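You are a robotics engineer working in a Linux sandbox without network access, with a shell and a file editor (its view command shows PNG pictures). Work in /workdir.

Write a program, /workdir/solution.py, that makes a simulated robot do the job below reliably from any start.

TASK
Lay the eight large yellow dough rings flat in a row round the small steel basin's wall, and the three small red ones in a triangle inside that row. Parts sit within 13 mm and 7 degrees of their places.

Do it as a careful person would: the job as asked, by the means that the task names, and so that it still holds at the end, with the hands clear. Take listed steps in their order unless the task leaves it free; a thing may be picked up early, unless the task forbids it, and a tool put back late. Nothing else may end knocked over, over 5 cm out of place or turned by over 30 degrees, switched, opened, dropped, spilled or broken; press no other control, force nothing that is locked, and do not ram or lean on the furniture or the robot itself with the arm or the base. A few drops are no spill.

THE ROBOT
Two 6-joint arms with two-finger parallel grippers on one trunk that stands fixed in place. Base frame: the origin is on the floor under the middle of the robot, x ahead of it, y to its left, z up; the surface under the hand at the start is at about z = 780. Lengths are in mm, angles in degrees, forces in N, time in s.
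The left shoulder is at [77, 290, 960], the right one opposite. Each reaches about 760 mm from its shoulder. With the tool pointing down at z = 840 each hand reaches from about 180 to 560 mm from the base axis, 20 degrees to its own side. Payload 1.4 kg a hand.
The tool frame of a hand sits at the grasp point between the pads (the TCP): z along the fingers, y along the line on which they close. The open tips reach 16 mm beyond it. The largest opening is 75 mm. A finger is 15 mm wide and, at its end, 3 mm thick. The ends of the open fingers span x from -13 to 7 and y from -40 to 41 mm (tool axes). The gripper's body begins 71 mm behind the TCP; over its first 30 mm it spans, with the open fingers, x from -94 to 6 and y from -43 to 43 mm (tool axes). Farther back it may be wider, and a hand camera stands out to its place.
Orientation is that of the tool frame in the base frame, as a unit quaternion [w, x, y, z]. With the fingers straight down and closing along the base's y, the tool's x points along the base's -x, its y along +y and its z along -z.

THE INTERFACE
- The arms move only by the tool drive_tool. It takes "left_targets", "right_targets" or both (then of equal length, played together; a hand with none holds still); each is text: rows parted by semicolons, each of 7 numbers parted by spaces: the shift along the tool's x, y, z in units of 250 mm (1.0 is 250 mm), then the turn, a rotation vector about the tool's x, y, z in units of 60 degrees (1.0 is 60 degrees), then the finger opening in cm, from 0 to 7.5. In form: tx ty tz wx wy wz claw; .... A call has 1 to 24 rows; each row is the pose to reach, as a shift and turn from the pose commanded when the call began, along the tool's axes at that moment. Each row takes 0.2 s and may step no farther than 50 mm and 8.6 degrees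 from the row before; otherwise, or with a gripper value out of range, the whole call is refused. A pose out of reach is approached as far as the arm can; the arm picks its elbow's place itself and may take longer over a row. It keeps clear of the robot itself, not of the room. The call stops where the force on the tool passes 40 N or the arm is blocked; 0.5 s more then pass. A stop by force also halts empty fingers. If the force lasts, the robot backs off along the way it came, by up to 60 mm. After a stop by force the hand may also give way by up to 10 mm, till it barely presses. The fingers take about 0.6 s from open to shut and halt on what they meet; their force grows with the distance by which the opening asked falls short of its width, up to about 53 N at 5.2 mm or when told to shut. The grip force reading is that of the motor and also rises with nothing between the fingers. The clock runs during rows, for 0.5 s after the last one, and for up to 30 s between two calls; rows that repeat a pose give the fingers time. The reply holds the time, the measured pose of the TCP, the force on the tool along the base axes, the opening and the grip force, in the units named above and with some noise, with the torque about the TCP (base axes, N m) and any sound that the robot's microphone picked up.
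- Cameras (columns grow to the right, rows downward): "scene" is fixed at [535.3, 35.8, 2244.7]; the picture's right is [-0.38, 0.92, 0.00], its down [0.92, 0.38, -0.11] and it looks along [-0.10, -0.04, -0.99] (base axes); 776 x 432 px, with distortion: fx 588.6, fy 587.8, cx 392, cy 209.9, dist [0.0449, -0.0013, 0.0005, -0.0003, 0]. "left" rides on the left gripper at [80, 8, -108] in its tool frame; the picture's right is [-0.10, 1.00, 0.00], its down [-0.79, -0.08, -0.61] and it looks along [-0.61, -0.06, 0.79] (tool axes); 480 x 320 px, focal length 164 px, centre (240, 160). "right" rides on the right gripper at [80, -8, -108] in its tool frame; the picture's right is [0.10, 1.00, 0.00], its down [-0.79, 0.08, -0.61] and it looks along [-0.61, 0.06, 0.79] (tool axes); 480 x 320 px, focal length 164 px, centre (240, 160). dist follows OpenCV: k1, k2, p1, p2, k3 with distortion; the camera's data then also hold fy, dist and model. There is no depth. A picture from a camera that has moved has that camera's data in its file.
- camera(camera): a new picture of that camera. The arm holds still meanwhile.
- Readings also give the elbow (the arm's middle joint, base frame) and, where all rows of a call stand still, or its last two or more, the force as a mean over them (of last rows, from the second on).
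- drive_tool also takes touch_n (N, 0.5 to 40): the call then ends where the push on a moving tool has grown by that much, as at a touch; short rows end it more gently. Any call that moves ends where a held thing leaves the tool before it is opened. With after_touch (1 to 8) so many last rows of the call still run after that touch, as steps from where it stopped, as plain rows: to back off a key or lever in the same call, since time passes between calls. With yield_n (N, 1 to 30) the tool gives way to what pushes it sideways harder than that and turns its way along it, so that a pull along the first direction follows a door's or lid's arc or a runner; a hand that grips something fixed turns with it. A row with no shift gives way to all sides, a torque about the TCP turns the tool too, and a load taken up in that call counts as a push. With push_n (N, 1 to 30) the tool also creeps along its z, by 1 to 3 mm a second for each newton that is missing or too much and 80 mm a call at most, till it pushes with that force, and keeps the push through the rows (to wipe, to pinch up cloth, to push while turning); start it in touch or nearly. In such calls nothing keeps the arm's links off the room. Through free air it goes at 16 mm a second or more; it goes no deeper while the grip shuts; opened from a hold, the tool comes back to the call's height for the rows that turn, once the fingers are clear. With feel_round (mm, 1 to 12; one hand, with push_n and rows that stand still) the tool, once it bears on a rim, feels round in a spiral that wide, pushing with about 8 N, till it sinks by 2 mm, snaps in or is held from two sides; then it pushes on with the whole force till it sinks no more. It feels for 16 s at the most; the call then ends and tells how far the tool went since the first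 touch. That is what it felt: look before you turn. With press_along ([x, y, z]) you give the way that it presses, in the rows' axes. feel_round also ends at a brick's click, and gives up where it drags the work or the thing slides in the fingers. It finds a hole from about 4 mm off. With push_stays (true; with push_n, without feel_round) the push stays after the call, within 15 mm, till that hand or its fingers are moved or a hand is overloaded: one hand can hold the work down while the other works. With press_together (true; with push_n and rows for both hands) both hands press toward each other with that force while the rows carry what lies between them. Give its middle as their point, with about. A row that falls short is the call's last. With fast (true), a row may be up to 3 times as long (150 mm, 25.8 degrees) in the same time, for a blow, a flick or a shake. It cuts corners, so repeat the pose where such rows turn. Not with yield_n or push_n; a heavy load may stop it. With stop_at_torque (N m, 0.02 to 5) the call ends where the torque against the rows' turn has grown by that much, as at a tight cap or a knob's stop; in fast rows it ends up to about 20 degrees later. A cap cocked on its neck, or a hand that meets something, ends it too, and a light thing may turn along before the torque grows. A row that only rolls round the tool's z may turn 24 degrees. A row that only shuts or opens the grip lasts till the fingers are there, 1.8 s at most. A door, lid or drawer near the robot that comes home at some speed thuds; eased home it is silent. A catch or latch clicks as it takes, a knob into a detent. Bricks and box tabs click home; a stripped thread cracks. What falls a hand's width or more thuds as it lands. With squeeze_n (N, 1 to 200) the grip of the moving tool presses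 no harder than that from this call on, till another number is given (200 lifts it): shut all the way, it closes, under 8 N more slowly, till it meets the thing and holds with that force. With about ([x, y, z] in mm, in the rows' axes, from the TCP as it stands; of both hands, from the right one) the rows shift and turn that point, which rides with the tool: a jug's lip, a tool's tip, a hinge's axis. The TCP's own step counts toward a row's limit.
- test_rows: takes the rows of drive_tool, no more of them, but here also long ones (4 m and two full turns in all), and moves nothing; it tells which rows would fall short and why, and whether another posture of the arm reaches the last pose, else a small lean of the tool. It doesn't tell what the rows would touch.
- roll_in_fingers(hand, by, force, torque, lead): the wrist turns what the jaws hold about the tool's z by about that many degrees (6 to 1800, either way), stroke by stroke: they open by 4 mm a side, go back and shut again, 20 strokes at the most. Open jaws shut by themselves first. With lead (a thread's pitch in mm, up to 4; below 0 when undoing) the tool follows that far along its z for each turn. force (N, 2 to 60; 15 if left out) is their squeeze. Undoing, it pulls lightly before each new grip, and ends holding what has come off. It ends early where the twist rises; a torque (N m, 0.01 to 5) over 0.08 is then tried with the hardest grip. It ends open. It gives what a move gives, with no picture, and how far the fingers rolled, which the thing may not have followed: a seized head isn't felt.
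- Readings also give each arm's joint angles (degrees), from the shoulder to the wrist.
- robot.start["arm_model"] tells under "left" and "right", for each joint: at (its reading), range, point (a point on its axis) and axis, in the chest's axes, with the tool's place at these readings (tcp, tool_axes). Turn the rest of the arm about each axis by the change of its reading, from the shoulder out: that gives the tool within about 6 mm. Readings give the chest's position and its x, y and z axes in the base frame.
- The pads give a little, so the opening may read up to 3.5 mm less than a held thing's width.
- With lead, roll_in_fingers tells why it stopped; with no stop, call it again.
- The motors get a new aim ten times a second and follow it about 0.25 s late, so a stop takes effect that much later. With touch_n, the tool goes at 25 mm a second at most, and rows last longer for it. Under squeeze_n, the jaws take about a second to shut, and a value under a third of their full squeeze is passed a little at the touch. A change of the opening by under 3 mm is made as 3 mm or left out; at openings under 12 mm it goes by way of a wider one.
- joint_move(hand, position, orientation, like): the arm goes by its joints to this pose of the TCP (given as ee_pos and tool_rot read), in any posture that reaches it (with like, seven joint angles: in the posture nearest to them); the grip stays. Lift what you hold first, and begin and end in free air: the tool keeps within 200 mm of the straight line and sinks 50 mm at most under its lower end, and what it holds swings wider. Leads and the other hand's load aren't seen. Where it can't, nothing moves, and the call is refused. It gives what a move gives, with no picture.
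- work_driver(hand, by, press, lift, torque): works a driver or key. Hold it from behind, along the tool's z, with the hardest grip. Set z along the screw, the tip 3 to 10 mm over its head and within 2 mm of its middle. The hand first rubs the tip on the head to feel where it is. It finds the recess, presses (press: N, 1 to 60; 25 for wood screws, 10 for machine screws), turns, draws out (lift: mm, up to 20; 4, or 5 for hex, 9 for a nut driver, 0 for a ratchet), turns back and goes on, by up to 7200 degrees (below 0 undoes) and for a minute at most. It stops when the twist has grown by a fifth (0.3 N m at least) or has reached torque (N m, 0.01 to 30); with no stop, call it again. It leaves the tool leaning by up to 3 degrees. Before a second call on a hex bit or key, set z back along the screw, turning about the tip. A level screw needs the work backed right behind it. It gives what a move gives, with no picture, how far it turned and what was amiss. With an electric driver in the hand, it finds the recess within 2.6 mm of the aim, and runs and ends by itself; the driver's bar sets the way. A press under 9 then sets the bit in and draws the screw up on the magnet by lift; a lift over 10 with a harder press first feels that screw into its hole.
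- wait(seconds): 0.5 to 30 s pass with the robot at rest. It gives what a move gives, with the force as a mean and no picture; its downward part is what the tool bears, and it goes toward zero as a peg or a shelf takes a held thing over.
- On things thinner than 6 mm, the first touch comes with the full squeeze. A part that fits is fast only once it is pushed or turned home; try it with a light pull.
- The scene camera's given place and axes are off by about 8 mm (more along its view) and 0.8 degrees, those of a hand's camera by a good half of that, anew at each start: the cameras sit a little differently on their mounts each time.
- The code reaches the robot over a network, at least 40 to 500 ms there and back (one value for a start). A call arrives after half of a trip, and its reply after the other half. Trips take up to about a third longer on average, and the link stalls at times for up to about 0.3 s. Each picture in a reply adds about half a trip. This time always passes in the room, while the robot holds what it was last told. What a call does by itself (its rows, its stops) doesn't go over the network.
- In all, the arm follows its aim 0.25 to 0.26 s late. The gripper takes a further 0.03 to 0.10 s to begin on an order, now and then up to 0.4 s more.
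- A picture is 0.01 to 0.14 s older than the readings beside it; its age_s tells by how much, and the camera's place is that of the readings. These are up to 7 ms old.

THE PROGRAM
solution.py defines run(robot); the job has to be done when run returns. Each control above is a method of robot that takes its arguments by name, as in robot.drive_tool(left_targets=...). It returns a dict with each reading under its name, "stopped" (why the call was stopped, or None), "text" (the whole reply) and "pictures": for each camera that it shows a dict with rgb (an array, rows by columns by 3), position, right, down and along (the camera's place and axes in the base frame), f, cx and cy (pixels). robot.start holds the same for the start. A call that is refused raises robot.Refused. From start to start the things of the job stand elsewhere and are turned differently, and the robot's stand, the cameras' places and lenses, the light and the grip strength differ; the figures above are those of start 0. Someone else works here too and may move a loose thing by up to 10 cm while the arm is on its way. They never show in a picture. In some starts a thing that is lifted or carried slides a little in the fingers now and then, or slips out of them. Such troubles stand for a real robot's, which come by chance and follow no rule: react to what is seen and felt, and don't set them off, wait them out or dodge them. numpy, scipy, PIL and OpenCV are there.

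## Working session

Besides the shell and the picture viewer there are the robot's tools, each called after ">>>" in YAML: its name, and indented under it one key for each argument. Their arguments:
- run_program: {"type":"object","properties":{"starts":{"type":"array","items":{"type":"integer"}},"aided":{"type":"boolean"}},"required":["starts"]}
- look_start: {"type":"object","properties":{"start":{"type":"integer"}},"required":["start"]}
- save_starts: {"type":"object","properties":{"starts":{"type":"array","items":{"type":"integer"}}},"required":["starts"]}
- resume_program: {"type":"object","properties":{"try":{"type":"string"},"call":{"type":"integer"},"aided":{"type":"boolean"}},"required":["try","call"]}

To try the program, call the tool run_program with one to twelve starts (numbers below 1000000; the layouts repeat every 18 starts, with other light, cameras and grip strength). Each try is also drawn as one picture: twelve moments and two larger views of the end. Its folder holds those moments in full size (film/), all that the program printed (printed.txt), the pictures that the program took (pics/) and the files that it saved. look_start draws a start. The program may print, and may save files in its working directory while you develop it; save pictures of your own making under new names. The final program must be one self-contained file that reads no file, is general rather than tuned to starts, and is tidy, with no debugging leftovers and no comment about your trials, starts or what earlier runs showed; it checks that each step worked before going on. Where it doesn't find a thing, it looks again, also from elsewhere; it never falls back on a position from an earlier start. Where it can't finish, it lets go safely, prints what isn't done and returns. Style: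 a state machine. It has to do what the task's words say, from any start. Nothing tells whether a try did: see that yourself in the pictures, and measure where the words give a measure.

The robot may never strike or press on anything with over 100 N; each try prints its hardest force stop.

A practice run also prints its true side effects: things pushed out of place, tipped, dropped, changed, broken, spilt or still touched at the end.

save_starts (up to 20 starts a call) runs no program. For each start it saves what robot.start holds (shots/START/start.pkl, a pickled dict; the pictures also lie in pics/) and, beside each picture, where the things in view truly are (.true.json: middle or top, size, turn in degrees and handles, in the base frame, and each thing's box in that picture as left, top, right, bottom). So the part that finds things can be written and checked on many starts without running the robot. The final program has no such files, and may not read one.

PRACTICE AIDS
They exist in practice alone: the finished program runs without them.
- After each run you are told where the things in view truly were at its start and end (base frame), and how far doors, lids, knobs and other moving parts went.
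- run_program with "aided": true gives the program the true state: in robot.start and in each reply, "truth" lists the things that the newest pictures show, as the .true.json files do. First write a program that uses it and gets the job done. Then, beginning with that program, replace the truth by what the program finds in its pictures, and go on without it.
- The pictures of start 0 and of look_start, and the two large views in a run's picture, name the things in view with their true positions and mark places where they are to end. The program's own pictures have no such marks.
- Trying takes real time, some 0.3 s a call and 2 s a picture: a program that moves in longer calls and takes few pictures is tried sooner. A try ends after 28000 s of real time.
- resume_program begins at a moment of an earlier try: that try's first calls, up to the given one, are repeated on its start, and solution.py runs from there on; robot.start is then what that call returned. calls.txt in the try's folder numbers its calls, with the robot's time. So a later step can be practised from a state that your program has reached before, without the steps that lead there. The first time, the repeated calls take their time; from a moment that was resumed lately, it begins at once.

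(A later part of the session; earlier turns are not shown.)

View /tmp/m0.png

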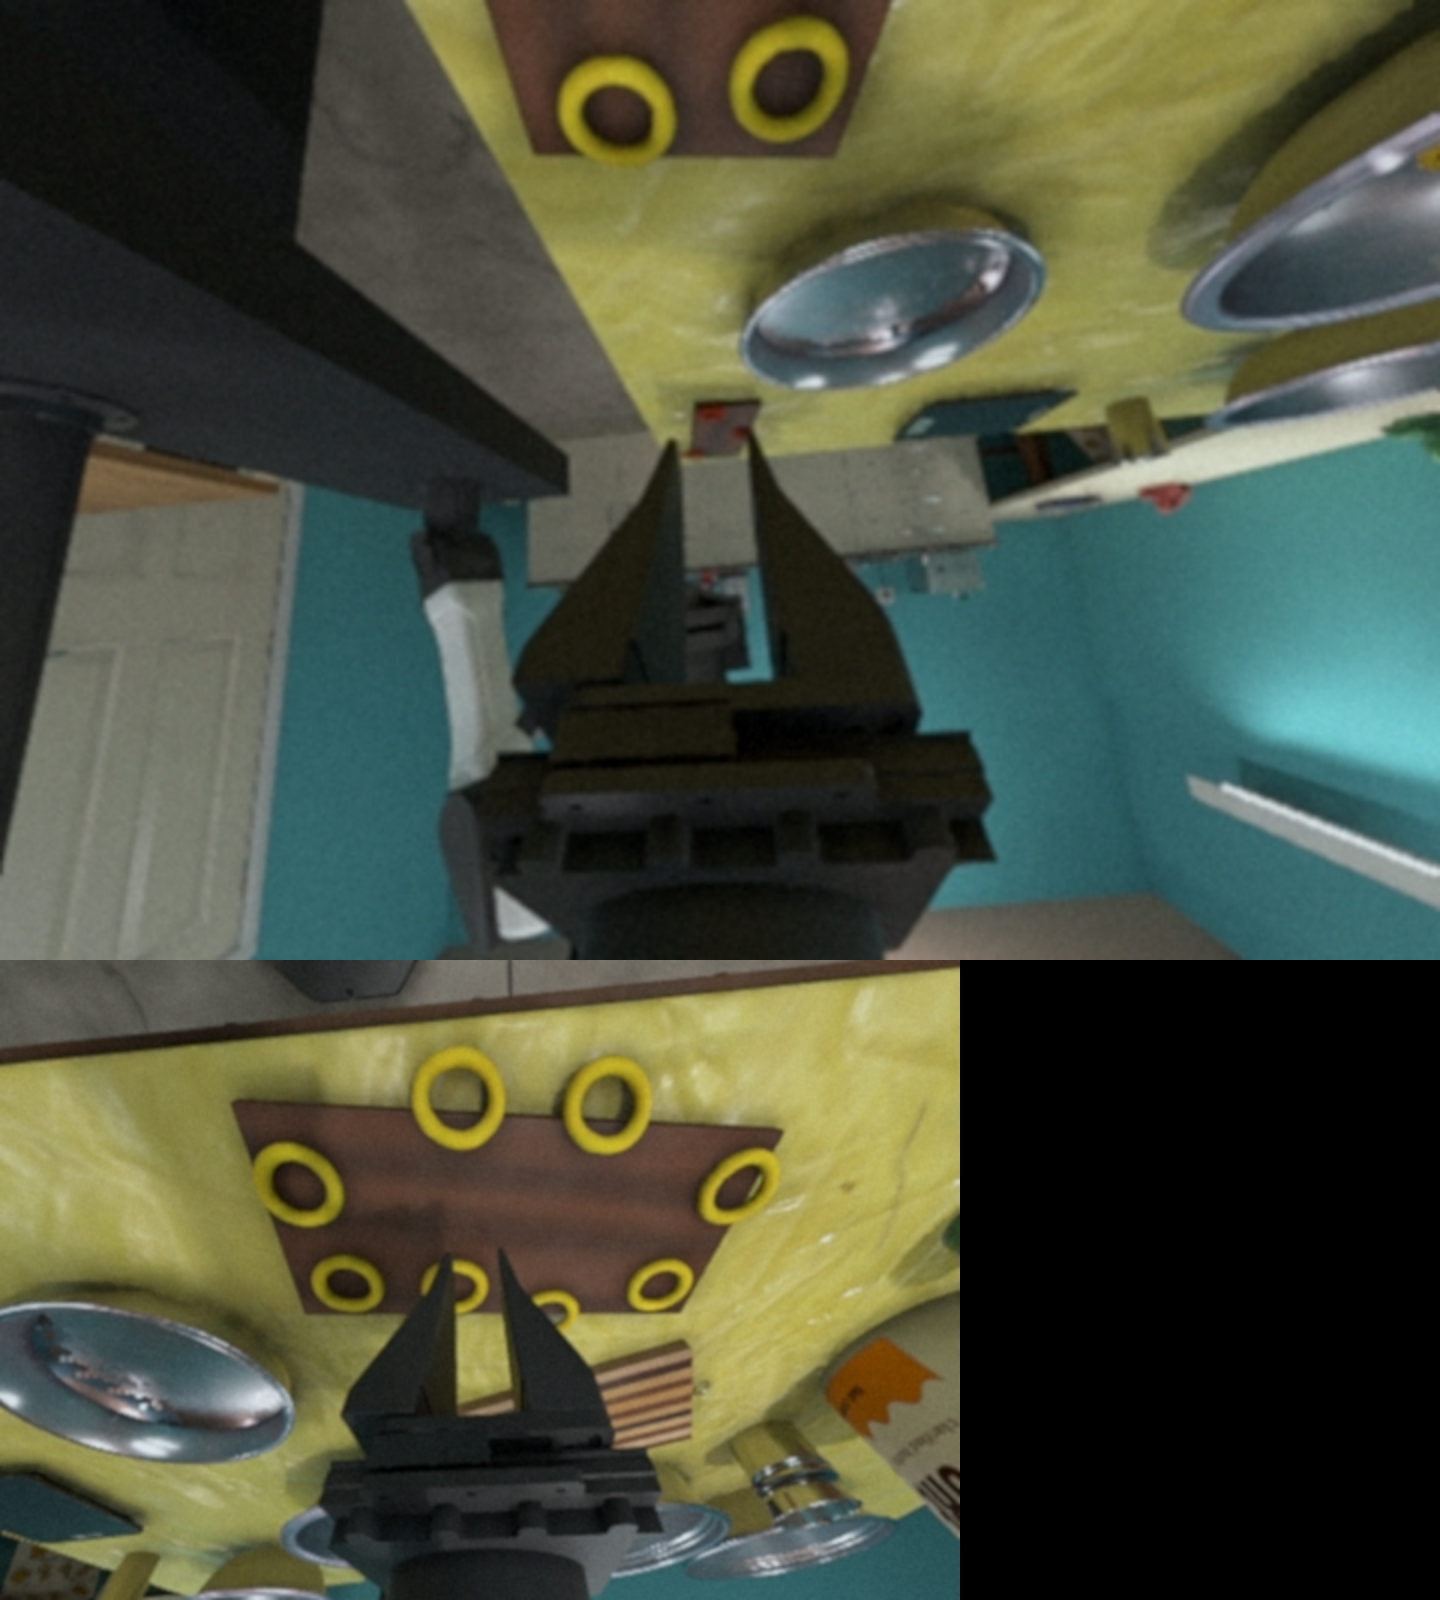

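```bash
mkdir -p /workdir/dev; cd /workdir/dev; cat > kin.py <<'E'
import numpy as np, time, pickle
from scipy.spatial.transform import Rotation as Rot
JOINTS=[0,1,3,4,5,6]
def rotv(v):
    v=np.asarray(v,float); a=np.sqrt(v@v)
    if a<1e-12: return np.eye(3)
    x,y,z=v/a; K=np.array([[0,-z,y],[z,0,-x],[-y,x,0]])
    return np.eye(3)+np.sin(a)*K+(1-np.cos(a))*K@K
def logm(R): return Rot.from_matrix(R).as_rotvec()
def q2m(q): return Rot.from_quat([q[1],q[2],q[3],q[0]]).as_matrix()
def m2q(R):
    q=Rot.from_matrix(R).as_quat(); return [float(q[3]),float(q[0]),float(q[1]),float(q[2])]
def Rx(d): return rotv([np.radians(d),0,0])
def Ry(d): return rotv([0,np.radians(d),0])
def Rz(d): return rotv([0,0,np.radians(d)])
DOWN=np.diag([-1.,1,-1])
class Kin:
    def __init__(s,start,side):
        m=start['arm_model'][side]; c=np.array(start['chest position']); A=np.array(start['chest axes']).T
        s.q0=np.array(m['at'])[JOINTS]; s.lim=np.array(m['range'])[JOINTS]
        s.pt=np.array(m['point'])[JOINTS]@A.T+c
        s.ax=np.array(m['axis'])[JOINTS]@A.T; s.ax/=np.linalg.norm(s.ax,axis=1)[:,None]
        s.p0=A@np.array(m['tcp'])+c
        s.R0=Rot.from_matrix(A@np.array(m['tool_axes']).T).as_matrix()
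    def chain(s,q):
        R=np.eye(3);t=np.zeros(3);P=[];W=[]
        for i in range(6):
            P.append(R@s.pt[i]+t);W.append(R@s.ax[i])
            Q=rotv(s.ax[i]*np.radians(q[i]-s.q0[i])); t=t+R@(s.pt[i]-Q@s.pt[i]);R=R@Q
        return R@s.p0+t,R@s.R0,np.array(P),np.array(W)
    def fk(s,q): return s.chain(q)[:2]
    def ik(s,p,R,q=None,n=40):
        q=np.array(s.q0 if q is None else q,float)
        for _ in range(n):
            pp,RR,P,W=s.chain(q)
            e=np.r_[p-pp,200*logm(R@RR.T)]
            if e@e<0.0025: break
            J=np.vstack([np.cross(W,pp-P).T,200*W.T])
            d=np.degrees(np.linalg.solve(J.T@J+4*np.eye(6),J.T@e)); d*=min(1,20/np.abs(d).max())
            q=np.clip(q+d,s.lim[:,0],s.lim[:,1])
        return q,np.linalg.norm(e)
E
cat > /tmp/a.py <<'E'
import sys; sys.path.insert(0,'/workdir/dev')
from kin import *
np.set_printoptions(precision=2,suppress=True,linewidth=160)
st=pickle.load(open('/workdir/shots/0/start.pkl','rb'))
L=pickle.load(open('/workdir/runs/003_start0/log.pkl','rb'))
K=Kin(st,'left')
for n,k,r in L:
    if 'left_ee_pos' in r:
        p,R=K.fk(np.array(r['left_joint angles'])[JOINTS]); print(p-r['left_ee_pos'],np.degrees(logm(R@q2m(r['left_tool_rot']).T)))
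for q in ([0,0,90,0,90,0],[0,90,2,0,90,0],[0,0,2,0,90,0],[0,60,30,0,90,0]):
    p,R,P,W=K.chain(q); print(q,p);print(R);print(P)
for s in range(18):
    st=pickle.load(open(f'/workdir/shots/{s}/start.pkl','rb'))
    for h in ['left','right']:
        p=st['pictures'][h]; R=q2m(st[h+'_tool_rot'])
        print(s,h,p['f'],p['cx'],p['cy'],p.get('dist'),R.T@(p['position']-st[h+'_ee_pos']),R.T@p['along'],R.T@p['right'], p['rgb'].shape)
E
python3 /tmp/a.py
```

```text
[ 0.06 -0.05  0.42] [0.06 0.03 0.02]
[ 0.14  0.16 -0.09] [0.01 0.06 0.1 ]
[ 0.07 -0.39 -0.02] [-0.03  0.05 -0.01]
[ 0.12 -0.26  0.05] [ 0.   -0.09 -0.15]
[-0.01  0.16 -0.12] [-0.01  0.03 -0.1 ]
[0, 0, 90, 0, 90, 0] [ 565.58  299.82 1239.84]
[[-0.  0.  1.]
 [-0.  1. -0.]
 [-1. -0. -0.]]
[[  60.26  299.99  919.1 ]
 [  80.24  299.93  960.  ]
 [  80.25  299.97 1224.01]
 [ 325.31  299.87 1283.96]
 [ 399.33  299.88 1323.37]
 [ 434.62  299.91 1283.87]]
[0, 90, 2, 0, 90, 0] [829.84 299.75 958.87]
[[-0.04  0.    1.  ]
 [-0.    1.   -0.  ]
 [-1.   -0.   -0.04]]
[[  60.26  299.99  919.1 ]
 [  80.24  299.93  960.  ]
 [ 344.26  299.9   959.99]
 [ 591.26  299.8  1011.35]
 [ 666.61  299.82 1048.16]
 [ 700.5   299.84 1007.45]]
[0, 0, 2, 0, 90, 0] [  81.37  299.94 1709.6 ]
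[[ 1.    0.    0.04]
 [-0.    1.   -0.  ]
 [-0.04  0.    1.  ]]
[[  60.26  299.99  919.1 ]
 [  80.24  299.93  960.  ]
 [  80.25  299.97 1224.01]
 [  28.89  299.94 1471.02]
 [  -7.91  299.98 1546.37]
 [  32.8   300.01 1580.26]]
[0, 60, 30, 0, 90, 0] [ 794.22  299.76 1107.83]
[[-0.  0.  1.]
 [-0.  1. -0.]
 [-1. -0. -0.]]
[[  60.26  299.99  919.1 ]
 [  80.24  299.93  960.  ]
 [ 308.89  299.91 1092.  ]
 [ 553.95  299.81 1151.95]
 [ 627.97  299.82 1191.36]
 [ 663.26  299.85 1151.86]]
0 left 164.0 240.0 160.0 None [  80.45    7.55 -107.29] [-0.61 -0.06  0.79] [-0.1  1.   0. ] (320, 480, 3)
0 right 164.0 240.0 160.0 None [  79.6    -7.36 -108.66] [-0.61  0.06  0.79] [ 0.1  1.  -0. ] (320, 480, 3)
1 left 164.0 240.0 160.0 None [  80.22    7.17 -107.09] [-0.61 -0.06  0.79] [-0.1  1.   0. ] (320, 480, 3)
1 right 164.0 240.0 160.0 None [  79.31   -7.46 -108.9 ] [-0.61  0.06  0.79] [0.1 1.  0. ] (320, 480, 3)
2 left 164.0 240.0 160.0 None [  80.73    8.11 -107.01] [-0.61 -0.06  0.79] [-0.1  1.   0. ] (320, 480, 3)
2 right 164.0 240.0 160.0 None [  79.32   -7.85 -108.59] [-0.61  0.06  0.79] [ 0.1  1.  -0. ] (320, 480, 3)
3 left 164.0 240.0 160.0 None [  78.71    8.29 -106.97] [-0.61 -0.06  0.79] [-0.1  1.   0. ] (320, 480, 3)
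3 right 164.0 240.0 160.0 None [  80.16   -8.08 -109.15] [-0.61  0.06  0.79] [ 0.1  1.  -0. ] (320, 480, 3)
4 left 164.0 240.0 160.0 None [  78.66    8.14 -107.24] [-0.61 -0.06  0.79] [-0.1  1.  -0. ] (320, 480, 3)
4 right 164.0 240.0 160.0 None [  80.29   -7.62 -108.85] [-0.61  0.06  0.79] [ 0.1  1.  -0. ] (320, 480, 3)
5 left 164.0 240.0 160.0 None [  79.17    8.33 -106.91] [-0.61 -0.06  0.79] [-0.1  1.   0. ] (320, 480, 3)
5 right 164.0 240.0 160.0 None [  80.38   -7.93 -108.57] [-0.61  0.06  0.79] [0.1 1.  0. ] (320, 480, 3)
6 left 164.0 240.0 160.0 None [  78.89    8.55 -107.04] [-0.61 -0.06  0.79] [-0.1  1.   0. ] (320, 480, 3)
6 right 164.0 240.0 160.0 None [  80.33   -8.23 -108.78] [-0.61  0.06  0.79] [ 0.1  1.  -0. ] (320, 480, 3)
7 left 164.0 240.0 160.0 None [  80.51    7.91 -107.24] [-0.61 -0.06  0.79] [-0.1  1.   0. ] (320, 480, 3)
7 right 164.0 240.0 160.0 None [  79.59   -8.   -108.51] [-0.61  0.06  0.79] [0.1 1.  0. ] (320, 480, 3)
8 left 164.0 240.0 160.0 None [  79.85    8.56 -106.71] [-0.61 -0.06  0.79] [-0.1  1.   0. ] (320, 480, 3)
8 right 164.0 240.0 160.0 None [  80.18   -8.39 -108.84] [-0.61  0.06  0.79] [0.1 1.  0. ] (320, 480, 3)
9 left 164.0 240.0 160.0 None [  78.82    7.71 -106.84] [-0.61 -0.06  0.79] [-0.1  1.  -0. ] (320, 480, 3)
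9 right 164.0 240.0 160.0 None [  80.34   -7.74 -108.94] [-0.61  0.06  0.79] [ 0.1  1.  -0. ] (320, 480, 3)
10 left 164.0 240.0 160.0 None [  79.49    7.12 -107.12] [-0.61 -0.06  0.79] [-0.1  1.   0. ] (320, 480, 3)
10 right 164.0 240.0 160.0 None [  79.82   -7.38 -108.48] [-0.61  0.06  0.79] [ 0.1  1.  -0. ] (320, 480, 3)
11 left 164.0 240.0 160.0 None [  79.67    8.09 -107.22] [-0.61 -0.06  0.79] [-0.1  1.  -0. ] (320, 480, 3)
11 right 164.0 240.0 160.0 None [  80.2    -8.09 -108.54] [-0.61  0.06  0.79] [ 0.1  1.  -0. ] (320, 480, 3)
12 left 164.0 240.0 160.0 None [  79.33    7.39 -106.96] [-0.61 -0.06  0.79] [-0.1  1.   0. ] (320, 480, 3)
12 right 164.0 240.0 160.0 None [  80.18   -7.37 -108.98] [-0.61  0.06  0.79] [0.1 1.  0. ] (320, 480, 3)
13 left 164.0 240.0 160.0 None [  79.29    8.11 -107.1 ] [-0.61 -0.06  0.79] [-0.1  1.   0. ] (320, 480, 3)
13 right 164.0 240.0 160.0 None [  80.06   -7.92 -109.31] [-0.61  0.06  0.79] [0.1 1.  0. ] (320, 480, 3)
14 left 164.0 240.0 160.0 None [  79.5     7.33 -107.2 ] [-0.61 -0.06  0.79] [-0.1  1.   0. ] (320, 480, 3)
14 right 164.0 240.0 160.0 None [  80.05   -7.17 -108.62] [-0.61  0.06  0.79] [0.1 1.  0. ] (320, 480, 3)
15 left 164.0 240.0 160.0 None [  79.89    7.33 -107.57] [-0.61 -0.06  0.79] [-0.1  1.  -0. ] (320, 480, 3)
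15 right 164.0 240.0 160.0 None [  79.84   -7.68 -108.7 ] [-0.61  0.06  0.79] [ 0.1  1.  -0. ] (320, 480, 3)
16 left 164.0 240.0 160.0 None [  79.83    6.96 -107.28] [-0.61 -0.06  0.79] [-0.1  1.  -0. ] (320, 480, 3)
16 right 164.0 240.0 160.0 None [  79.85   -7.28 -109.04] [-0.61  0.06  0.79] [ 0.1  1.  -0. ] (320, 480, 3)
17 left 164.0 240.0 160.0 None [  79.15    7.5  -107.16] [-0.61 -0.06  0.79] [-0.1  1.   0. ] (320, 480, 3)
17 right 164.0 240.0 160.0 None [  80.09   -7.59 -108.99] [-0.61  0.06  0.79] [0.1 1.  0. ] (320, 480, 3)
```

```bash
cd /workdir/dev; cat > exp1.py <<'E'
def run(robot):
    log=[]
    K={h:Kin(robot.start,h) for h in ('left','right')}
    def c(name,tag=None,**k):
        try: r=getattr(robot,name)(**k)
        except robot.Refused as e:
            print(name,k,'REFUSED',e); return None
        if r['stopped']: print(name,k,r['stopped'])
        log.append((name,tag,k,r)); return r
    def go(h,p,R,pic=True):
        q,e=K[h].ik(np.array(p,float),R)
        if e>1: print('no ik',h,p,e); return
        r=c('joint_move',q,hand=h,position=[float(v) for v in p],orientation=m2q(R),like=[float(v) for v in np.insert(q,2,0)])
        if r is None: return
        r=c('wait',q,seconds=1.0)
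        print(h,np.round(p),np.round(q,1),np.round(np.array(r[h+'_joint angles'])[JOINTS]-q,1),np.round(np.array(r[h+'_ee_pos'])-p,1))
        if pic: c('camera',h,camera=h)
    def ori(h,p,tilt,roll):
        az=np.degrees(np.arctan2(p[1]-K[h].pt[0][1],p[0]-K[h].pt[0][0]))
        return Rz(az)@Ry(-tilt)@DOWN@Rz(roll)
    c('drive_tool',left_targets='0 0 0 0 0 0 3',right_targets='0 0 0 0 0 0 3')
    go('right',[300,-400,1000],DOWN,False)
    rng=np.random.default_rng(0)
    for p,t,ro in [([400,250,950],0,0),([400,250,900],0,0),([400,250,850],0,0),([420,250,850],0,0),([440,250,850],0,0),([420,250,850],0,0),([400,250,850],0,0),([400,270,850],0,0),([400,290,850],0,0),([400,270,850],0,0),([400,250,850],0,0),([400,250,900],0,0),
        ([400,250,870],0,45),([400,250,870],0,90),([400,250,870],0,0),([400,250,870],0,-45),([400,250,870],0,-90),([480,250,870],20,0),([520,250,880],30,0),([520,250,880],30,90),([520,250,880],30,-90),([500,50,890],20,0),([540,0,900],35,0),([540,0,900],35,-90),([540,0,900],35,90),([350,150,880],0,0),([300,300,880],0,0),([400,400,880],0,0),([400,250,850],0,0)]:
        go('left',p,ori('left',p,t,ro))
    c('camera','scene',camera='scene')
    p=np.array([340.,60,1060]); RL=ori('left',p,60,0)
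    go('left',p,RL,False)
    pr=p+RL@np.array([40,0,150.])
    for ro in (0,45,90,-45,-90):
        go('right',pr,ori('right',pr,0,ro),False)
        c('camera','look',camera='left')
    pickle.dump((robot.start,log),open('log.pkl','wb'))
E
cat kin.py exp1.py > ../solution.py
```

```text
(no output)
```

>>> run_program:
  starts: [5,9]
  aided: true

```text
start 5: the program ran to its end; ended at 118 s after 98 calls; force stops 0; side effects: none; picture: runs/004_start5/film.png
truly, at the start (base frame, mm): small steel basin middle [455.0, -65.0, 799.0], turned -87.0 degrees; large yellow dough ring middle [394.0, 383.0, 797.0], turned -168.0 degrees; large yellow dough ring middle [394.0, 299.0, 797.0], turned -133.0 degrees; large yellow dough ring middle [402.0, 215.0, 797.0], turned -160.0 degrees; large yellow dough ring middle [391.0, 114.0, 797.0], turned 30.0 degrees; large yellow dough ring middle [477.0, 389.0, 797.0], turned 94.0 degrees; large yellow dough ring middle [485.0, 302.0, 797.0], turned -162.0 degrees; large yellow dough ring middle [489.0, 215.0, 797.0], turned -10.0 degrees; large yellow dough ring middle [517.0, 127.0, 797.0], turned 8.0 degrees; small red dough ring middle [421.0, -356.0, 797.0], turned 94.0 degrees; small red dough ring middle [410.0, -463.0, 797.0], turned -58.0 degrees; small red dough ring middle [352.0, -506.0, 797.0], turned -42.0 degrees; narrow pastry board middle [426.0, -409.0, 786.0], turned -114.0 degrees; wide pastry board middle [441.0, 257.0, 786.0], turned -87.0 degrees
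truly, at the end (base frame, mm): small steel basin middle [455.0, -65.0, 799.0], turned -87.0 degrees; large yellow dough ring middle [394.0, 383.0, 797.0], turned -168.0 degrees; large yellow dough ring middle [394.0, 299.0, 797.0], turned -133.0 degrees; large yellow dough ring middle [402.0, 215.0, 797.0], turned -160.0 degrees; large yellow dough ring middle [391.0, 114.0, 797.0], turned 30.0 degrees; large yellow dough ring middle [477.0, 389.0, 797.0], turned 94.0 degrees; large yellow dough ring middle [485.0, 302.0, 797.0], turned -162.0 degrees; large yellow dough ring middle [489.0, 215.0, 797.0], turned -10.0 degrees; large yellow dough ring middle [517.0, 127.0, 797.0], turned 8.0 degrees; small red dough ring middle [421.0, -356.0, 797.0], turned 94.0 degrees; small red dough ring middle [410.0, -463.0, 797.0], turned -58.0 degrees; small red dough ring middle [352.0, -506.0, 797.0], turned -42.0 degrees; narrow pastry board middle [426.0, -409.0, 786.0], turned -114.0 degrees; wide pastry board middle [441.0, 257.0, 786.0], turned -87.0 degrees
truly, parts that move: hanging ring turns from -1 (shut) to 100 (open) degrees: -0.4 at the start, -0.4 to -0.4 on the way, -0.4 at the end
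6.4 53.4 90.   0. ] [-0.2  1.7 -0.4  1.  -0.1  0.5] [-5.1  1.  -7.5]
left [400 250 850] [ 8.3 30.7 95.7 53.7 90.   0. ] [-0.1  1.2  0.3  0.7 -0.1  0.4] [-7.2  1.3 -7.4]
left [400 250 900] [ 8.3 27.3 88.8 63.8 90.   0. ] [-0.   1.3  0.5 -1.  -0.1  0.4] [ -0.1   0.2 -10.1]
left [400 250 870] [ 13.1  26.7  96.9  56.4  90.  -40.3] [-0.2  1.8 -0.7  1.1 -0.1  1. ] [-4.1  1.4 -6.9]
left [400 250 870] [ 15.6  20.7 105.6  53.7  90.  -82.7] [-0.2  1.7 -0.8  1.1 -0.1  0.8] [-3.2  1.9 -6.2]
left [400 250 870] [ 8.3 29.1 93.2 57.7 90.   0. ] [ 0.4 -1.5  1.3 -1.3 -0.1 -0.9] [-0.4 -1.5  2.8]
left [400 250 870] [ 3.6 26.7 96.9 56.4 90.  40.3] [ 0.2  0.8 -1.1 -0.1 -0.1 -0.8] [ 4.2 -1.1 -1. ]
left [400 250 870] [  1.   20.7 105.6  53.7  90.   82.7] [ 0.4  1.6 -0.5  0.9 -0.1 -0.6] [-4.1 -2.4 -6.9]
left [480 250 870] [ 6.8 27.9 94.9 37.2 90.   0. ] [-0.3 -1.3  1.1  1.2 -0.1  0.8] [-9.2  2.1  3.2]
left [520 250 880] [ 6.2 27.7 95.4 26.9 90.   0. ] [ 0.  -1.1  0.6  1.3 -0.1  0.7] [-6.8  0.   3.8]
left [520 250 880] [ 12.8  22.5 108.6  19.1  93.3 -84.3] [-0.3  1.8 -0.8  1.  -0.8  0.9] [ -2.8   0.5 -12.4]
left [520 250 880] [ -0.4  22.5 108.5  19.1  86.7  84.3] [ 0.3  1.7 -0.6  0.9  1.  -0.7] [ -2.7   0.  -12.2]
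left [500  50 890] [29.6 47.  58.9 54.2 90.   0. ] [ 0.3 -1.7  1.2 -1.6 -0.8  0.7] [-0.5 -6.4  8.7]
left [540   0 900] [32.  46.8 61.1 37.  90.   0. ] [-0.1 -1.5 -0.9  1.5 -0.6  0.8] [-1.2 -0.8 17.3]
left [540   0 900] [26.7 39.3 79.9 25.9 86.9 85.6] [ 0.1  2.  -0.7  1.1  0.9 -0.7] [ -1.9   2.6 -17.5]
left [540   0 900] [ 37.3  39.3  80.   25.9  93.1 -85.6] [-0.2  1.9 -0.7  1.  -1.   0.7] [ -2.2   1.8 -16.4]
left [350 150 880] [27.3 24.8 97.2 57.9 90.   0. ] [ 0.1  1.8 -0.6 -1.1  0.9 -0.7] [ 6.5  0.1 -8.1]
left [300 300 880] [ -0.    7.2 120.3  52.5  90.    0. ] [-0.1  1.2 -0.7  0.8  0.5 -0.4] [-1.2  2.5 -1.9]
left [400 400 880] [-16.4  30.8  88.3  61.   90.    0. ] [-0.2 -1.6  1.4 -1.3  0.4 -0.3] [-1.   2.2  3.3]
left [400 250 850] [ 8.3 30.7 95.7 53.7 90.   0. ] [ 0.4 -1.  -0.8  1.  -0.2 -0.5] [ 1.2 -2.5  9. ]
left [ 340.   60. 1060.] [ 40.6 -19.8 121.3  18.5  90.    0. ] [-0.2  0.2 -1.   1.5 -0.7 -0.5] [-1.1  0.2  1.5]
no ik right [423.46203018 -11.5048047  950.35898385] 67.77469343172892
no ik right [423.46203018 -11.5048047  950.35898385] 77.1248533553972
no ik right [423.46203018 -11.5048047  950.35898385] 10.774150144247162
no ik right [423.46203018 -11.5048047  950.35898385] 52.13924842079424
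no ik right [423.46203018 -11.5048047  950.35898385] 10.832503056764224

start 9: the program ran to its end; ended at 126 s after 98 calls; force stops 0; side effects: none; picture: runs/004_start9/film.png
truly, at the start (base frame, mm): small steel basin middle [552.0, -143.0, 799.0], turned -89.0 degrees; large yellow dough ring middle [463.0, 355.0, 797.0], turned -160.0 degrees; large yellow dough ring middle [464.0, 231.0, 797.0], turned -137.0 degrees; large yellow dough ring middle [465.0, 147.0, 797.0], turned -164.0 degrees; large yellow dough ring middle [474.0, 34.0, 797.0], turned 93.0 degrees; large yellow dough ring middle [553.0, 315.0, 797.0], turned 90.0 degrees; large yellow dough ring middle [554.0, 227.0, 797.0], turned -166.0 degrees; large yellow dough ring middle [552.0, 141.0, 797.0], turned -14.0 degrees; large yellow dough ring middle [561.0, 30.0, 797.0], turned 168.0 degrees; small red dough ring middle [539.0, -323.0, 797.0], turned 155.0 degrees; small red dough ring middle [539.0, -396.0, 797.0], turned -74.0 degrees; small red dough ring middle [446.0, -516.0, 797.0], turned -39.0 degrees; bottle cap middle [560.0, 592.0, 1028.0], turned -90.0 degrees; green water bottle middle [560.0, 592.0, 907.0], turned -90.0 degrees; narrow pastry board middle [514.0, -425.0, 786.0], turned -117.0 degrees; wide pastry board middle [507.0, 186.0, 786.0], turned -91.0 degrees
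truly, at the end (base frame, mm): small steel basin middle [552.0, -143.0, 799.0], turned -89.0 degrees; large yellow dough ring middle [463.0, 355.0, 797.0], turned -160.0 degrees; large yellow dough ring middle [464.0, 231.0, 797.0], turned -137.0 degrees; large yellow dough ring middle [465.0, 147.0, 797.0], turned -164.0 degrees; large yellow dough ring middle [474.0, 34.0, 797.0], turned 93.0 degrees; large yellow dough ring middle [553.0, 315.0, 797.0], turned 90.0 degrees; large yellow dough ring middle [554.0, 227.0, 797.0], turned -166.0 degrees; large yellow dough ring middle [552.0, 141.0, 797.0], turned -14.0 degrees; large yellow dough ring middle [561.0, 30.0, 797.0], turned 168.0 degrees; small red dough ring middle [539.0, -323.0, 797.0], turned 155.0 degrees; small red dough ring middle [539.0, -396.0, 797.0], turned -74.0 degrees; small red dough ring middle [446.0, -516.0, 797.0], turned -39.0 degrees; narrow pastry board middle [514.0, -425.0, 786.0], turned -117.0 degrees; wide pastry board middle [507.0, 186.0, 786.0], turned -91.0 degrees
truly, parts that move: hanging ring turns from -1 (shut) to 100 (open) degrees: -0.4 at the start, -0.4 to -0.4 on the way, -0.4 at the end
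4 53.4 90.   0. ] [-0.   1.4 -0.4  0.9  0.2 -0.2] [-4.1  1.7 -5.9]
left [400 250 850] [ 8.3 30.7 95.7 53.7 90.   0. ] [-0.2  0.9  0.3  0.6  0.1 -0.4] [-5.6  3.4 -5.7]
left [400 250 900] [ 8.3 27.3 88.9 63.8 90.   0. ] [-0.2  1.   1.  -1.   0.1 -0.5] [ -1.9   2.8 -10.1]
left [400 250 870] [ 13.1  26.7  96.9  56.4  90.  -40.2] [-0.2  1.3 -0.8  1.4  0.1  0.7] [-3.7  2.3 -3.7]
left [400 250 870] [ 15.6  20.7 105.6  53.7  90.  -82.7] [-0.3  1.6 -1.1  1.3  0.2  0.8] [-2.   3.1 -4.5]
left [400 250 870] [ 8.3 29.1 93.2 57.6 90.   0. ] [ 0.4 -1.1  1.1 -0.9  0.2 -0.9] [-0.4 -0.9  1.9]
left [400 250 870] [ 3.6 26.7 96.9 56.4 90.  40.3] [ 0.1  1.1 -0.8 -0.1  0.1 -0.8] [ 2.7  0.1 -3.6]
left [400 250 870] [  1.   20.7 105.6  53.7  90.   82.7] [ 0.4  1.8 -1.3  1.6  0.2 -0.8] [-3.4 -1.5 -4.8]
left [480 250 870] [ 6.8 27.9 94.9 37.2 90.   0. ] [-0.4 -1.2  1.1  1.1  0.2  0.7] [-9.   4.   2.3]
left [520 250 880] [ 6.2 27.7 95.5 26.8 90.   0. ] [ 0.  -1.   0.5  1.6  0.3  0.7] [-7.5  1.5  2.2]
left [520 250 880] [ 12.8  22.5 108.6  19.1  93.3 -84.3] [-0.2  1.7 -1.   1.5 -1.1  0.8] [ -3.2  -0.9 -11.6]
left [520 250 880] [ -0.4  22.5 108.6  19.1  86.7  84.3] [ 0.3  1.6 -0.7  1.1  1.2 -1. ] [ -2.9   0.6 -11.5]
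left [500  50 890] [29.6 47.  58.9 54.1 90.   0. ] [ 0.3 -1.4  1.1 -1.2 -1.2  0.9] [-1.5 -6.7  7.3]
left [540   0 900] [32.  46.8 61.2 37.  90.   0. ] [-0.2 -1.5 -0.6  1.2 -1.1  0.7] [-1.6 -0.9 16. ]
left [540   0 900] [26.6 39.3 80.  25.9 86.9 85.6] [ 0.2  2.1 -1.3  1.6  1.2 -0.9] [ -1.4   3.2 -16.6]
left [540   0 900] [ 37.3  39.3  80.   25.8  93.1 -85.6] [-0.3  1.7 -0.6  1.1 -1.4  0.5] [ -3.    1.8 -16.2]
left [350 150 880] [27.3 24.8 97.3 57.9 90.   0. ] [ 0.1  1.7 -0.8 -1.4  1.3 -0.7] [ 8.3  0.1 -7.8]
left [300 300 880] [ -0.    7.2 120.3  52.5  90.    0. ] [ 0.   1.1 -0.9  1.4  0.6  0.6] [-1.8  1.1 -0.1]
left [400 400 880] [-16.4  30.8  88.3  60.9  90.    0. ] [-0.1 -1.2  1.2 -1.   0.7  0.6] [-0.9  2.1  1.9]
left [400 250 850] [ 8.3 30.7 95.7 53.7 90.   0. ] [ 0.4 -0.9 -0.7  1.2  0.2 -0.5] [ 0.1 -1.4  8.3]
left [ 340.   60. 1060.] [ 40.6 -19.8 121.3  18.5  90.    0. ] [ 0.   0.2 -0.9  1.5 -0.9 -0.8] [-2.3 -0.7  1.5]
no ik right [423.44148929 -11.52877353 950.35898385] 93.55633500060267
no ik right [423.44148929 -11.52877353 950.35898385] 102.02932708229382
no ik right [423.44148929 -11.52877353 950.35898385] 10.41564119396356
no ik right [423.44148929 -11.52877353 950.35898385] 102.03887625223888
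no ik right [423.44148929 -11.52877353 950.35898385] 10.344854331049163
```

```bash
cd /workdir; ls runs; cat runs/004*/printed.txt
```

```text
002_start1
003_start0
004_start5
004_start9
right [ 300 -400 1000] [-19.4   6.4  93.3  80.3  90.  -19.4] [-0.  -0.7  0.8 -0.3  0.5 -0.7] [-2.8 -1.3 -0.4]
left [400 250 950] [ 8.3 25.9 79.4 74.6 90.   0. ] [-0.3 -0.7  1.2  0.9 -0.2  0.9] [-8.3  2.5  0.4]
left [400 250 900] [ 8.3 27.3 88.8 63.8 90.   0. ] [-0.3 -0.9 -0.5  1.  -0.2  0.9] [-0.3  1.2  7.9]
left [400 250 850] [ 8.3 30.7 95.7 53.7 90.   0. ] [-0.3 -1.  -0.5  1.  -0.2  0.8] [0.7 1.  7.7]
left [420 250 850] [ 7.9 34.7 89.1 56.2 90.   0. ] [ 0.  -1.3  1.1 -1.  -0.1  0.6] [ 0.3 -0.7  3.6]
left [440 250 850] [ 7.5 39.  82.  59.  90.   0. ] [ 0.2 -1.4  1.  -0.9 -0.1  0.5] [ 0.4 -2.2  4.8]
left [420 250 850] [ 7.9 34.7 89.1 56.2 90.   0. ] [ 0.   2.1 -0.6  1.  -0.1  0.5] [-4.8  0.2 -9.1]
left [400 250 850] [ 8.3 30.7 95.7 53.7 90.   0. ] [-0.3  2.  -1.   1.2 -0.1  0.5] [-3.4  1.7 -7.3]
left [400 270 850] [ 5.  30.2 96.4 53.4 90.   0. ] [ 0.3  1.9 -0.8  1.2 -0.1  0.5] [-4.2 -1.7 -7.2]
left [400 290 850] [ 1.7 30.  96.8 53.3 90.   0. ] [ 0.2  2.  -0.8  1.  -0.1  0.5] [-3.7 -1.7 -7.8]
left [400 270 850] [ 5.  30.2 96.4 53.4 90.   0. ] [-0.2  1.7 -0.4  1.  -0.1  0.5] [-5.1  1.  -7.5]
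left [400 250 850] [ 8.3 30.7 95.7 53.7 90.   0. ] [-0.1  1.2  0.3  0.7 -0.1  0.4] [-7.2  1.3 -7.4]
left [400 250 900] [ 8.3 27.3 88.8 63.8 90.   0. ] [-0.   1.3  0.5 -1.  -0.1  0.4] [ -0.1   0.2 -10.1]
left [400 250 870] [ 13.1  26.7  96.9  56.4  90.  -40.3] [-0.2  1.8 -0.7  1.1 -0.1  1. ] [-4.1  1.4 -6.9]
left [400 250 870] [ 15.6  20.7 105.6  53.7  90.  -82.7] [-0.2  1.7 -0.8  1.1 -0.1  0.8] [-3.2  1.9 -6.2]
left [400 250 870] [ 8.3 29.1 93.2 57.7 90.   0. ] [ 0.4 -1.5  1.3 -1.3 -0.1 -0.9] [-0.4 -1.5  2.8]
left [400 250 870] [ 3.6 26.7 96.9 56.4 90.  40.3] [ 0.2  0.8 -1.1 -0.1 -0.1 -0.8] [ 4.2 -1.1 -1. ]
left [400 250 870] [  1.   20.7 105.6  53.7  90.   82.7] [ 0.4  1.6 -0.5  0.9 -0.1 -0.6] [-4.1 -2.4 -6.9]
left [480 250 870] [ 6.8 27.9 94.9 37.2 90.   0. ] [-0.3 -1.3  1.1  1.2 -0.1  0.8] [-9.2  2.1  3.2]
left [520 250 880] [ 6.2 27.7 95.4 26.9 90.   0. ] [ 0.  -1.1  0.6  1.3 -0.1  0.7] [-6.8  0.   3.8]
left [520 250 880] [ 12.8  22.5 108.6  19.1  93.3 -84.3] [-0.3  1.8 -0.8  1.  -0.8  0.9] [ -2.8   0.5 -12.4]
left [520 250 880] [ -0.4  22.5 108.5  19.1  86.7  84.3] [ 0.3  1.7 -0.6  0.9  1.  -0.7] [ -2.7   0.  -12.2]
left [500  50 890] [29.6 47.  58.9 54.2 90.   0. ] [ 0.3 -1.7  1.2 -1.6 -0.8  0.7] [-0.5 -6.4  8.7]
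left [540   0 900] [32.  46.8 61.1 37.  90.   0. ] [-0.1 -1.5 -0.9  1.5 -0.6  0.8] [-1.2 -0.8 17.3]
left [540   0 900] [26.7 39.3 79.9 25.9 86.9 85.6] [ 0.1  2.  -0.7  1.1  0.9 -0.7] [ -1.9   2.6 -17.5]
left [540   0 900] [ 37.3  39.3  80.   25.9  93.1 -85.6] [-0.2  1.9 -0.7  1.  -1.   0.7] [ -2.2   1.8 -16.4]
left [350 150 880] [27.3 24.8 97.2 57.9 90.   0. ] [ 0.1  1.8 -0.6 -1.1  0.9 -0.7] [ 6.5  0.1 -8.1]
left [300 300 880] [ -0.    7.2 120.3  52.5  90.    0. ] [-0.1  1.2 -0.7  0.8  0.5 -0.4] [-1.2  2.5 -1.9]
left [400 400 880] [-16.4  30.8  88.3  61.   90.    0. ] [-0.2 -1.6  1.4 -1.3  0.4 -0.3] [-1.   2.2  3.3]
left [400 250 850] [ 8.3 30.7 95.7 53.7 90.   0. ] [ 0.4 -1.  -0.8  1.  -0.2 -0.5] [ 1.2 -2.5  9. ]
left [ 340.   60. 1060.] [ 40.6 -19.8 121.3  18.5  90.    0. ] [-0.2  0.2 -1.   1.5 -0.7 -0.5] [-1.1  0.2  1.5]
no ik right [423.46203018 -11.5048047  950.35898385] 67.77469343172892
no ik right [423.46203018 -11.5048047  950.35898385] 77.1248533553972
no ik right [423.46203018 -11.5048047  950.35898385] 10.774150144247162
no ik right [423.46203018 -11.5048047  950.35898385] 52.13924842079424
no ik right [423.46203018 -11.5048047  950.35898385] 10.832503056764224
right [ 300 -400 1000] [-19.4   6.4  93.3  80.3  90.  -19.4] [-0.2 -0.9  1.1 -0.7 -0.1  0.8] [-1.9  0.8 -1.2]
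left [400 250 950] [ 8.3 25.9 79.5 74.6 90.   0. ] [ 0.4 -0.9  1.3  1.   0.2 -0.7] [-9.7  0.6  1.3]
left [400 250 900] [ 8.3 27.3 88.9 63.8 90.   0. ] [ 0.4 -0.8 -0.8  1.3  0.2 -0.6] [-1.  -0.5  8.3]
left [400 250 850] [ 8.3 30.7 95.7 53.7 90.   0. ] [ 0.4 -0.8 -0.8  1.2  0.2 -0.6] [ 0.7 -1.3  7.5]
left [420 250 850] [ 7.9 34.7 89.1 56.1 90.   0. ] [ 0.5 -1.3  1.2 -0.8  0.2 -0.5] [-1.2 -1.9  3.5]
left [440 250 850] [ 7.5 39.  82.  59.  90.   0. ] [ 0.4 -1.3  1.1 -1.2  0.2 -0.5] [ 0.9 -2.3  3.7]
left [420 250 850] [ 7.9 34.7 89.1 56.1 90.   0. ] [ 0.1  1.9 -0.8  1.1  0.2 -0.4] [-3.5  0.9 -7.3]
left [400 250 850] [ 8.3 30.7 95.7 53.7 90.   0. ] [-0.1  1.7 -0.9  1.1  0.2 -0.4] [-2.9  2.2 -5.9]
left [400 270 850] [ 5.  30.2 96.4 53.4 90.   0. ] [ 0.3  1.7 -0.7  1.   0.2 -0.3] [-3.9 -0.1 -6.2]
left [400 290 850] [ 1.7 30.  96.8 53.2 90.   0. ] [ 0.2  1.6 -0.7  1.   0.2 -0.1] [-3.2 -0.4 -6.1]
left [400 270 850] [ 5.  30.2 96.4 53.4 90.   0. ] [-0.   1.4 -0.4  0.9  0.2 -0.2] [-4.1  1.7 -5.9]
left [400 250 850] [ 8.3 30.7 95.7 53.7 90.   0. ] [-0.2  0.9  0.3  0.6  0.1 -0.4] [-5.6  3.4 -5.7]
left [400 250 900] [ 8.3 27.3 88.9 63.8 90.   0. ] [-0.2  1.   1.  -1.   0.1 -0.5] [ -1.9   2.8 -10.1]
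left [400 250 870] [ 13.1  26.7  96.9  56.4  90.  -40.2] [-0.2  1.3 -0.8  1.4  0.1  0.7] [-3.7  2.3 -3.7]
left [400 250 870] [ 15.6  20.7 105.6  53.7  90.  -82.7] [-0.3  1.6 -1.1  1.3  0.2  0.8] [-2.   3.1 -4.5]
left [400 250 870] [ 8.3 29.1 93.2 57.6 90.   0. ] [ 0.4 -1.1  1.1 -0.9  0.2 -0.9] [-0.4 -0.9  1.9]
left [400 250 870] [ 3.6 26.7 96.9 56.4 90.  40.3] [ 0.1  1.1 -0.8 -0.1  0.1 -0.8] [ 2.7  0.1 -3.6]
left [400 250 870] [  1.   20.7 105.6  53.7  90.   82.7] [ 0.4  1.8 -1.3  1.6  0.2 -0.8] [-3.4 -1.5 -4.8]
left [480 250 870] [ 6.8 27.9 94.9 37.2 90.   0. ] [-0.4 -1.2  1.1  1.1  0.2  0.7] [-9.   4.   2.3]
left [520 250 880] [ 6.2 27.7 95.5 26.8 90.   0. ] [ 0.  -1.   0.5  1.6  0.3  0.7] [-7.5  1.5  2.2]
left [520 250 880] [ 12.8  22.5 108.6  19.1  93.3 -84.3] [-0.2  1.7 -1.   1.5 -1.1  0.8] [ -3.2  -0.9 -11.6]
left [520 250 880] [ -0.4  22.5 108.6  19.1  86.7  84.3] [ 0.3  1.6 -0.7  1.1  1.2 -1. ] [ -2.9   0.6 -11.5]
left [500  50 890] [29.6 47.  58.9 54.1 90.   0. ] [ 0.3 -1.4  1.1 -1.2 -1.2  0.9] [-1.5 -6.7  7.3]
left [540   0 900] [32.  46.8 61.2 37.  90.   0. ] [-0.2 -1.5 -0.6  1.2 -1.1  0.7] [-1.6 -0.9 16. ]
left [540   0 900] [26.6 39.3 80.  25.9 86.9 85.6] [ 0.2  2.1 -1.3  1.6  1.2 -0.9] [ -1.4   3.2 -16.6]
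left [540   0 900] [ 37.3  39.3  80.   25.8  93.1 -85.6] [-0.3  1.7 -0.6  1.1 -1.4  0.5] [ -3.    1.8 -16.2]
left [350 150 880] [27.3 24.8 97.3 57.9 90.   0. ] [ 0.1  1.7 -0.8 -1.4  1.3 -0.7] [ 8.3  0.1 -7.8]
left [300 300 880] [ -0.    7.2 120.3  52.5  90.    0. ] [ 0.   1.1 -0.9  1.4  0.6  0.6] [-1.8  1.1 -0.1]
left [400 400 880] [-16.4  30.8  88.3  60.9  90.    0. ] [-0.1 -1.2  1.2 -1.   0.7  0.6] [-0.9  2.1  1.9]
left [400 250 850] [ 8.3 30.7 95.7 53.7 90.   0. ] [ 0.4 -0.9 -0.7  1.2  0.2 -0.5] [ 0.1 -1.4  8.3]
left [ 340.   60. 1060.] [ 40.6 -19.8 121.3  18.5  90.    0. ] [ 0.   0.2 -0.9  1.5 -0.9 -0.8] [-2.3 -0.7  1.5]
no ik right [423.44148929 -11.52877353 950.35898385] 93.55633500060267
no ik right [423.44148929 -11.52877353 950.35898385] 102.02932708229382
no ik right [423.44148929 -11.52877353 950.35898385] 10.41564119396356
no ik right [423.44148929 -11.52877353 950.35898385] 102.03887625223888
no ik right [423.44148929 -11.52877353 950.35898385] 10.344854331049163
```

```bash
cd /workdir/dev; cat > /tmp/a.py <<'E'
import sys; sys.path.insert(0,'/workdir/dev')
from kin import *
import cv2
st,L=pickle.load(open('/workdir/runs/004_start5/log.pkl','rb'))
P=[r for n,t,k,r in L if n=='camera' and t=='left']
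out=np.zeros((640*3,960*2,3),np.uint8)
for j,i in enumerate([2,13,19,21,24,25]):
    r=P[i];p=r['pictures']['left']; im=cv2.resize(p['rgb'],None,fx=2,fy=2,interpolation=cv2.INTER_CUBIC)
    M=np.array([p['right'],p['down'],p['along']])
    for t in r['truth']:
        rad={'large':22,'small red':14,'small steel':121}
        for k,v in rad.items():
            if t['name'].startswith(k):
                a=np.linspace(0,6.28,40);X=np.c_[np.cos(a),np.sin(a),0*a]*v+t['centre']+[0,0,18*(v>100)]
                c=(X-p['position'])@M.T; u=c[:,:2]/c[:,2:]*164+[240,160]
                if (c[:,2]>10).all(): cv2.polylines(im,[np.int32(u*2)],True,(255,0,255),1)
    out[j//2*640:j//2*640+640,j%2*960:j%2*960+960]=im
cv2.imwrite('/tmp/m0.png',cv2.resize(out,None,fx=0.8,fy=0.8,interpolation=cv2.INTER_AREA)[...,::-1])
E
python3 /tmp/a.py
```

```text
(no output)
```

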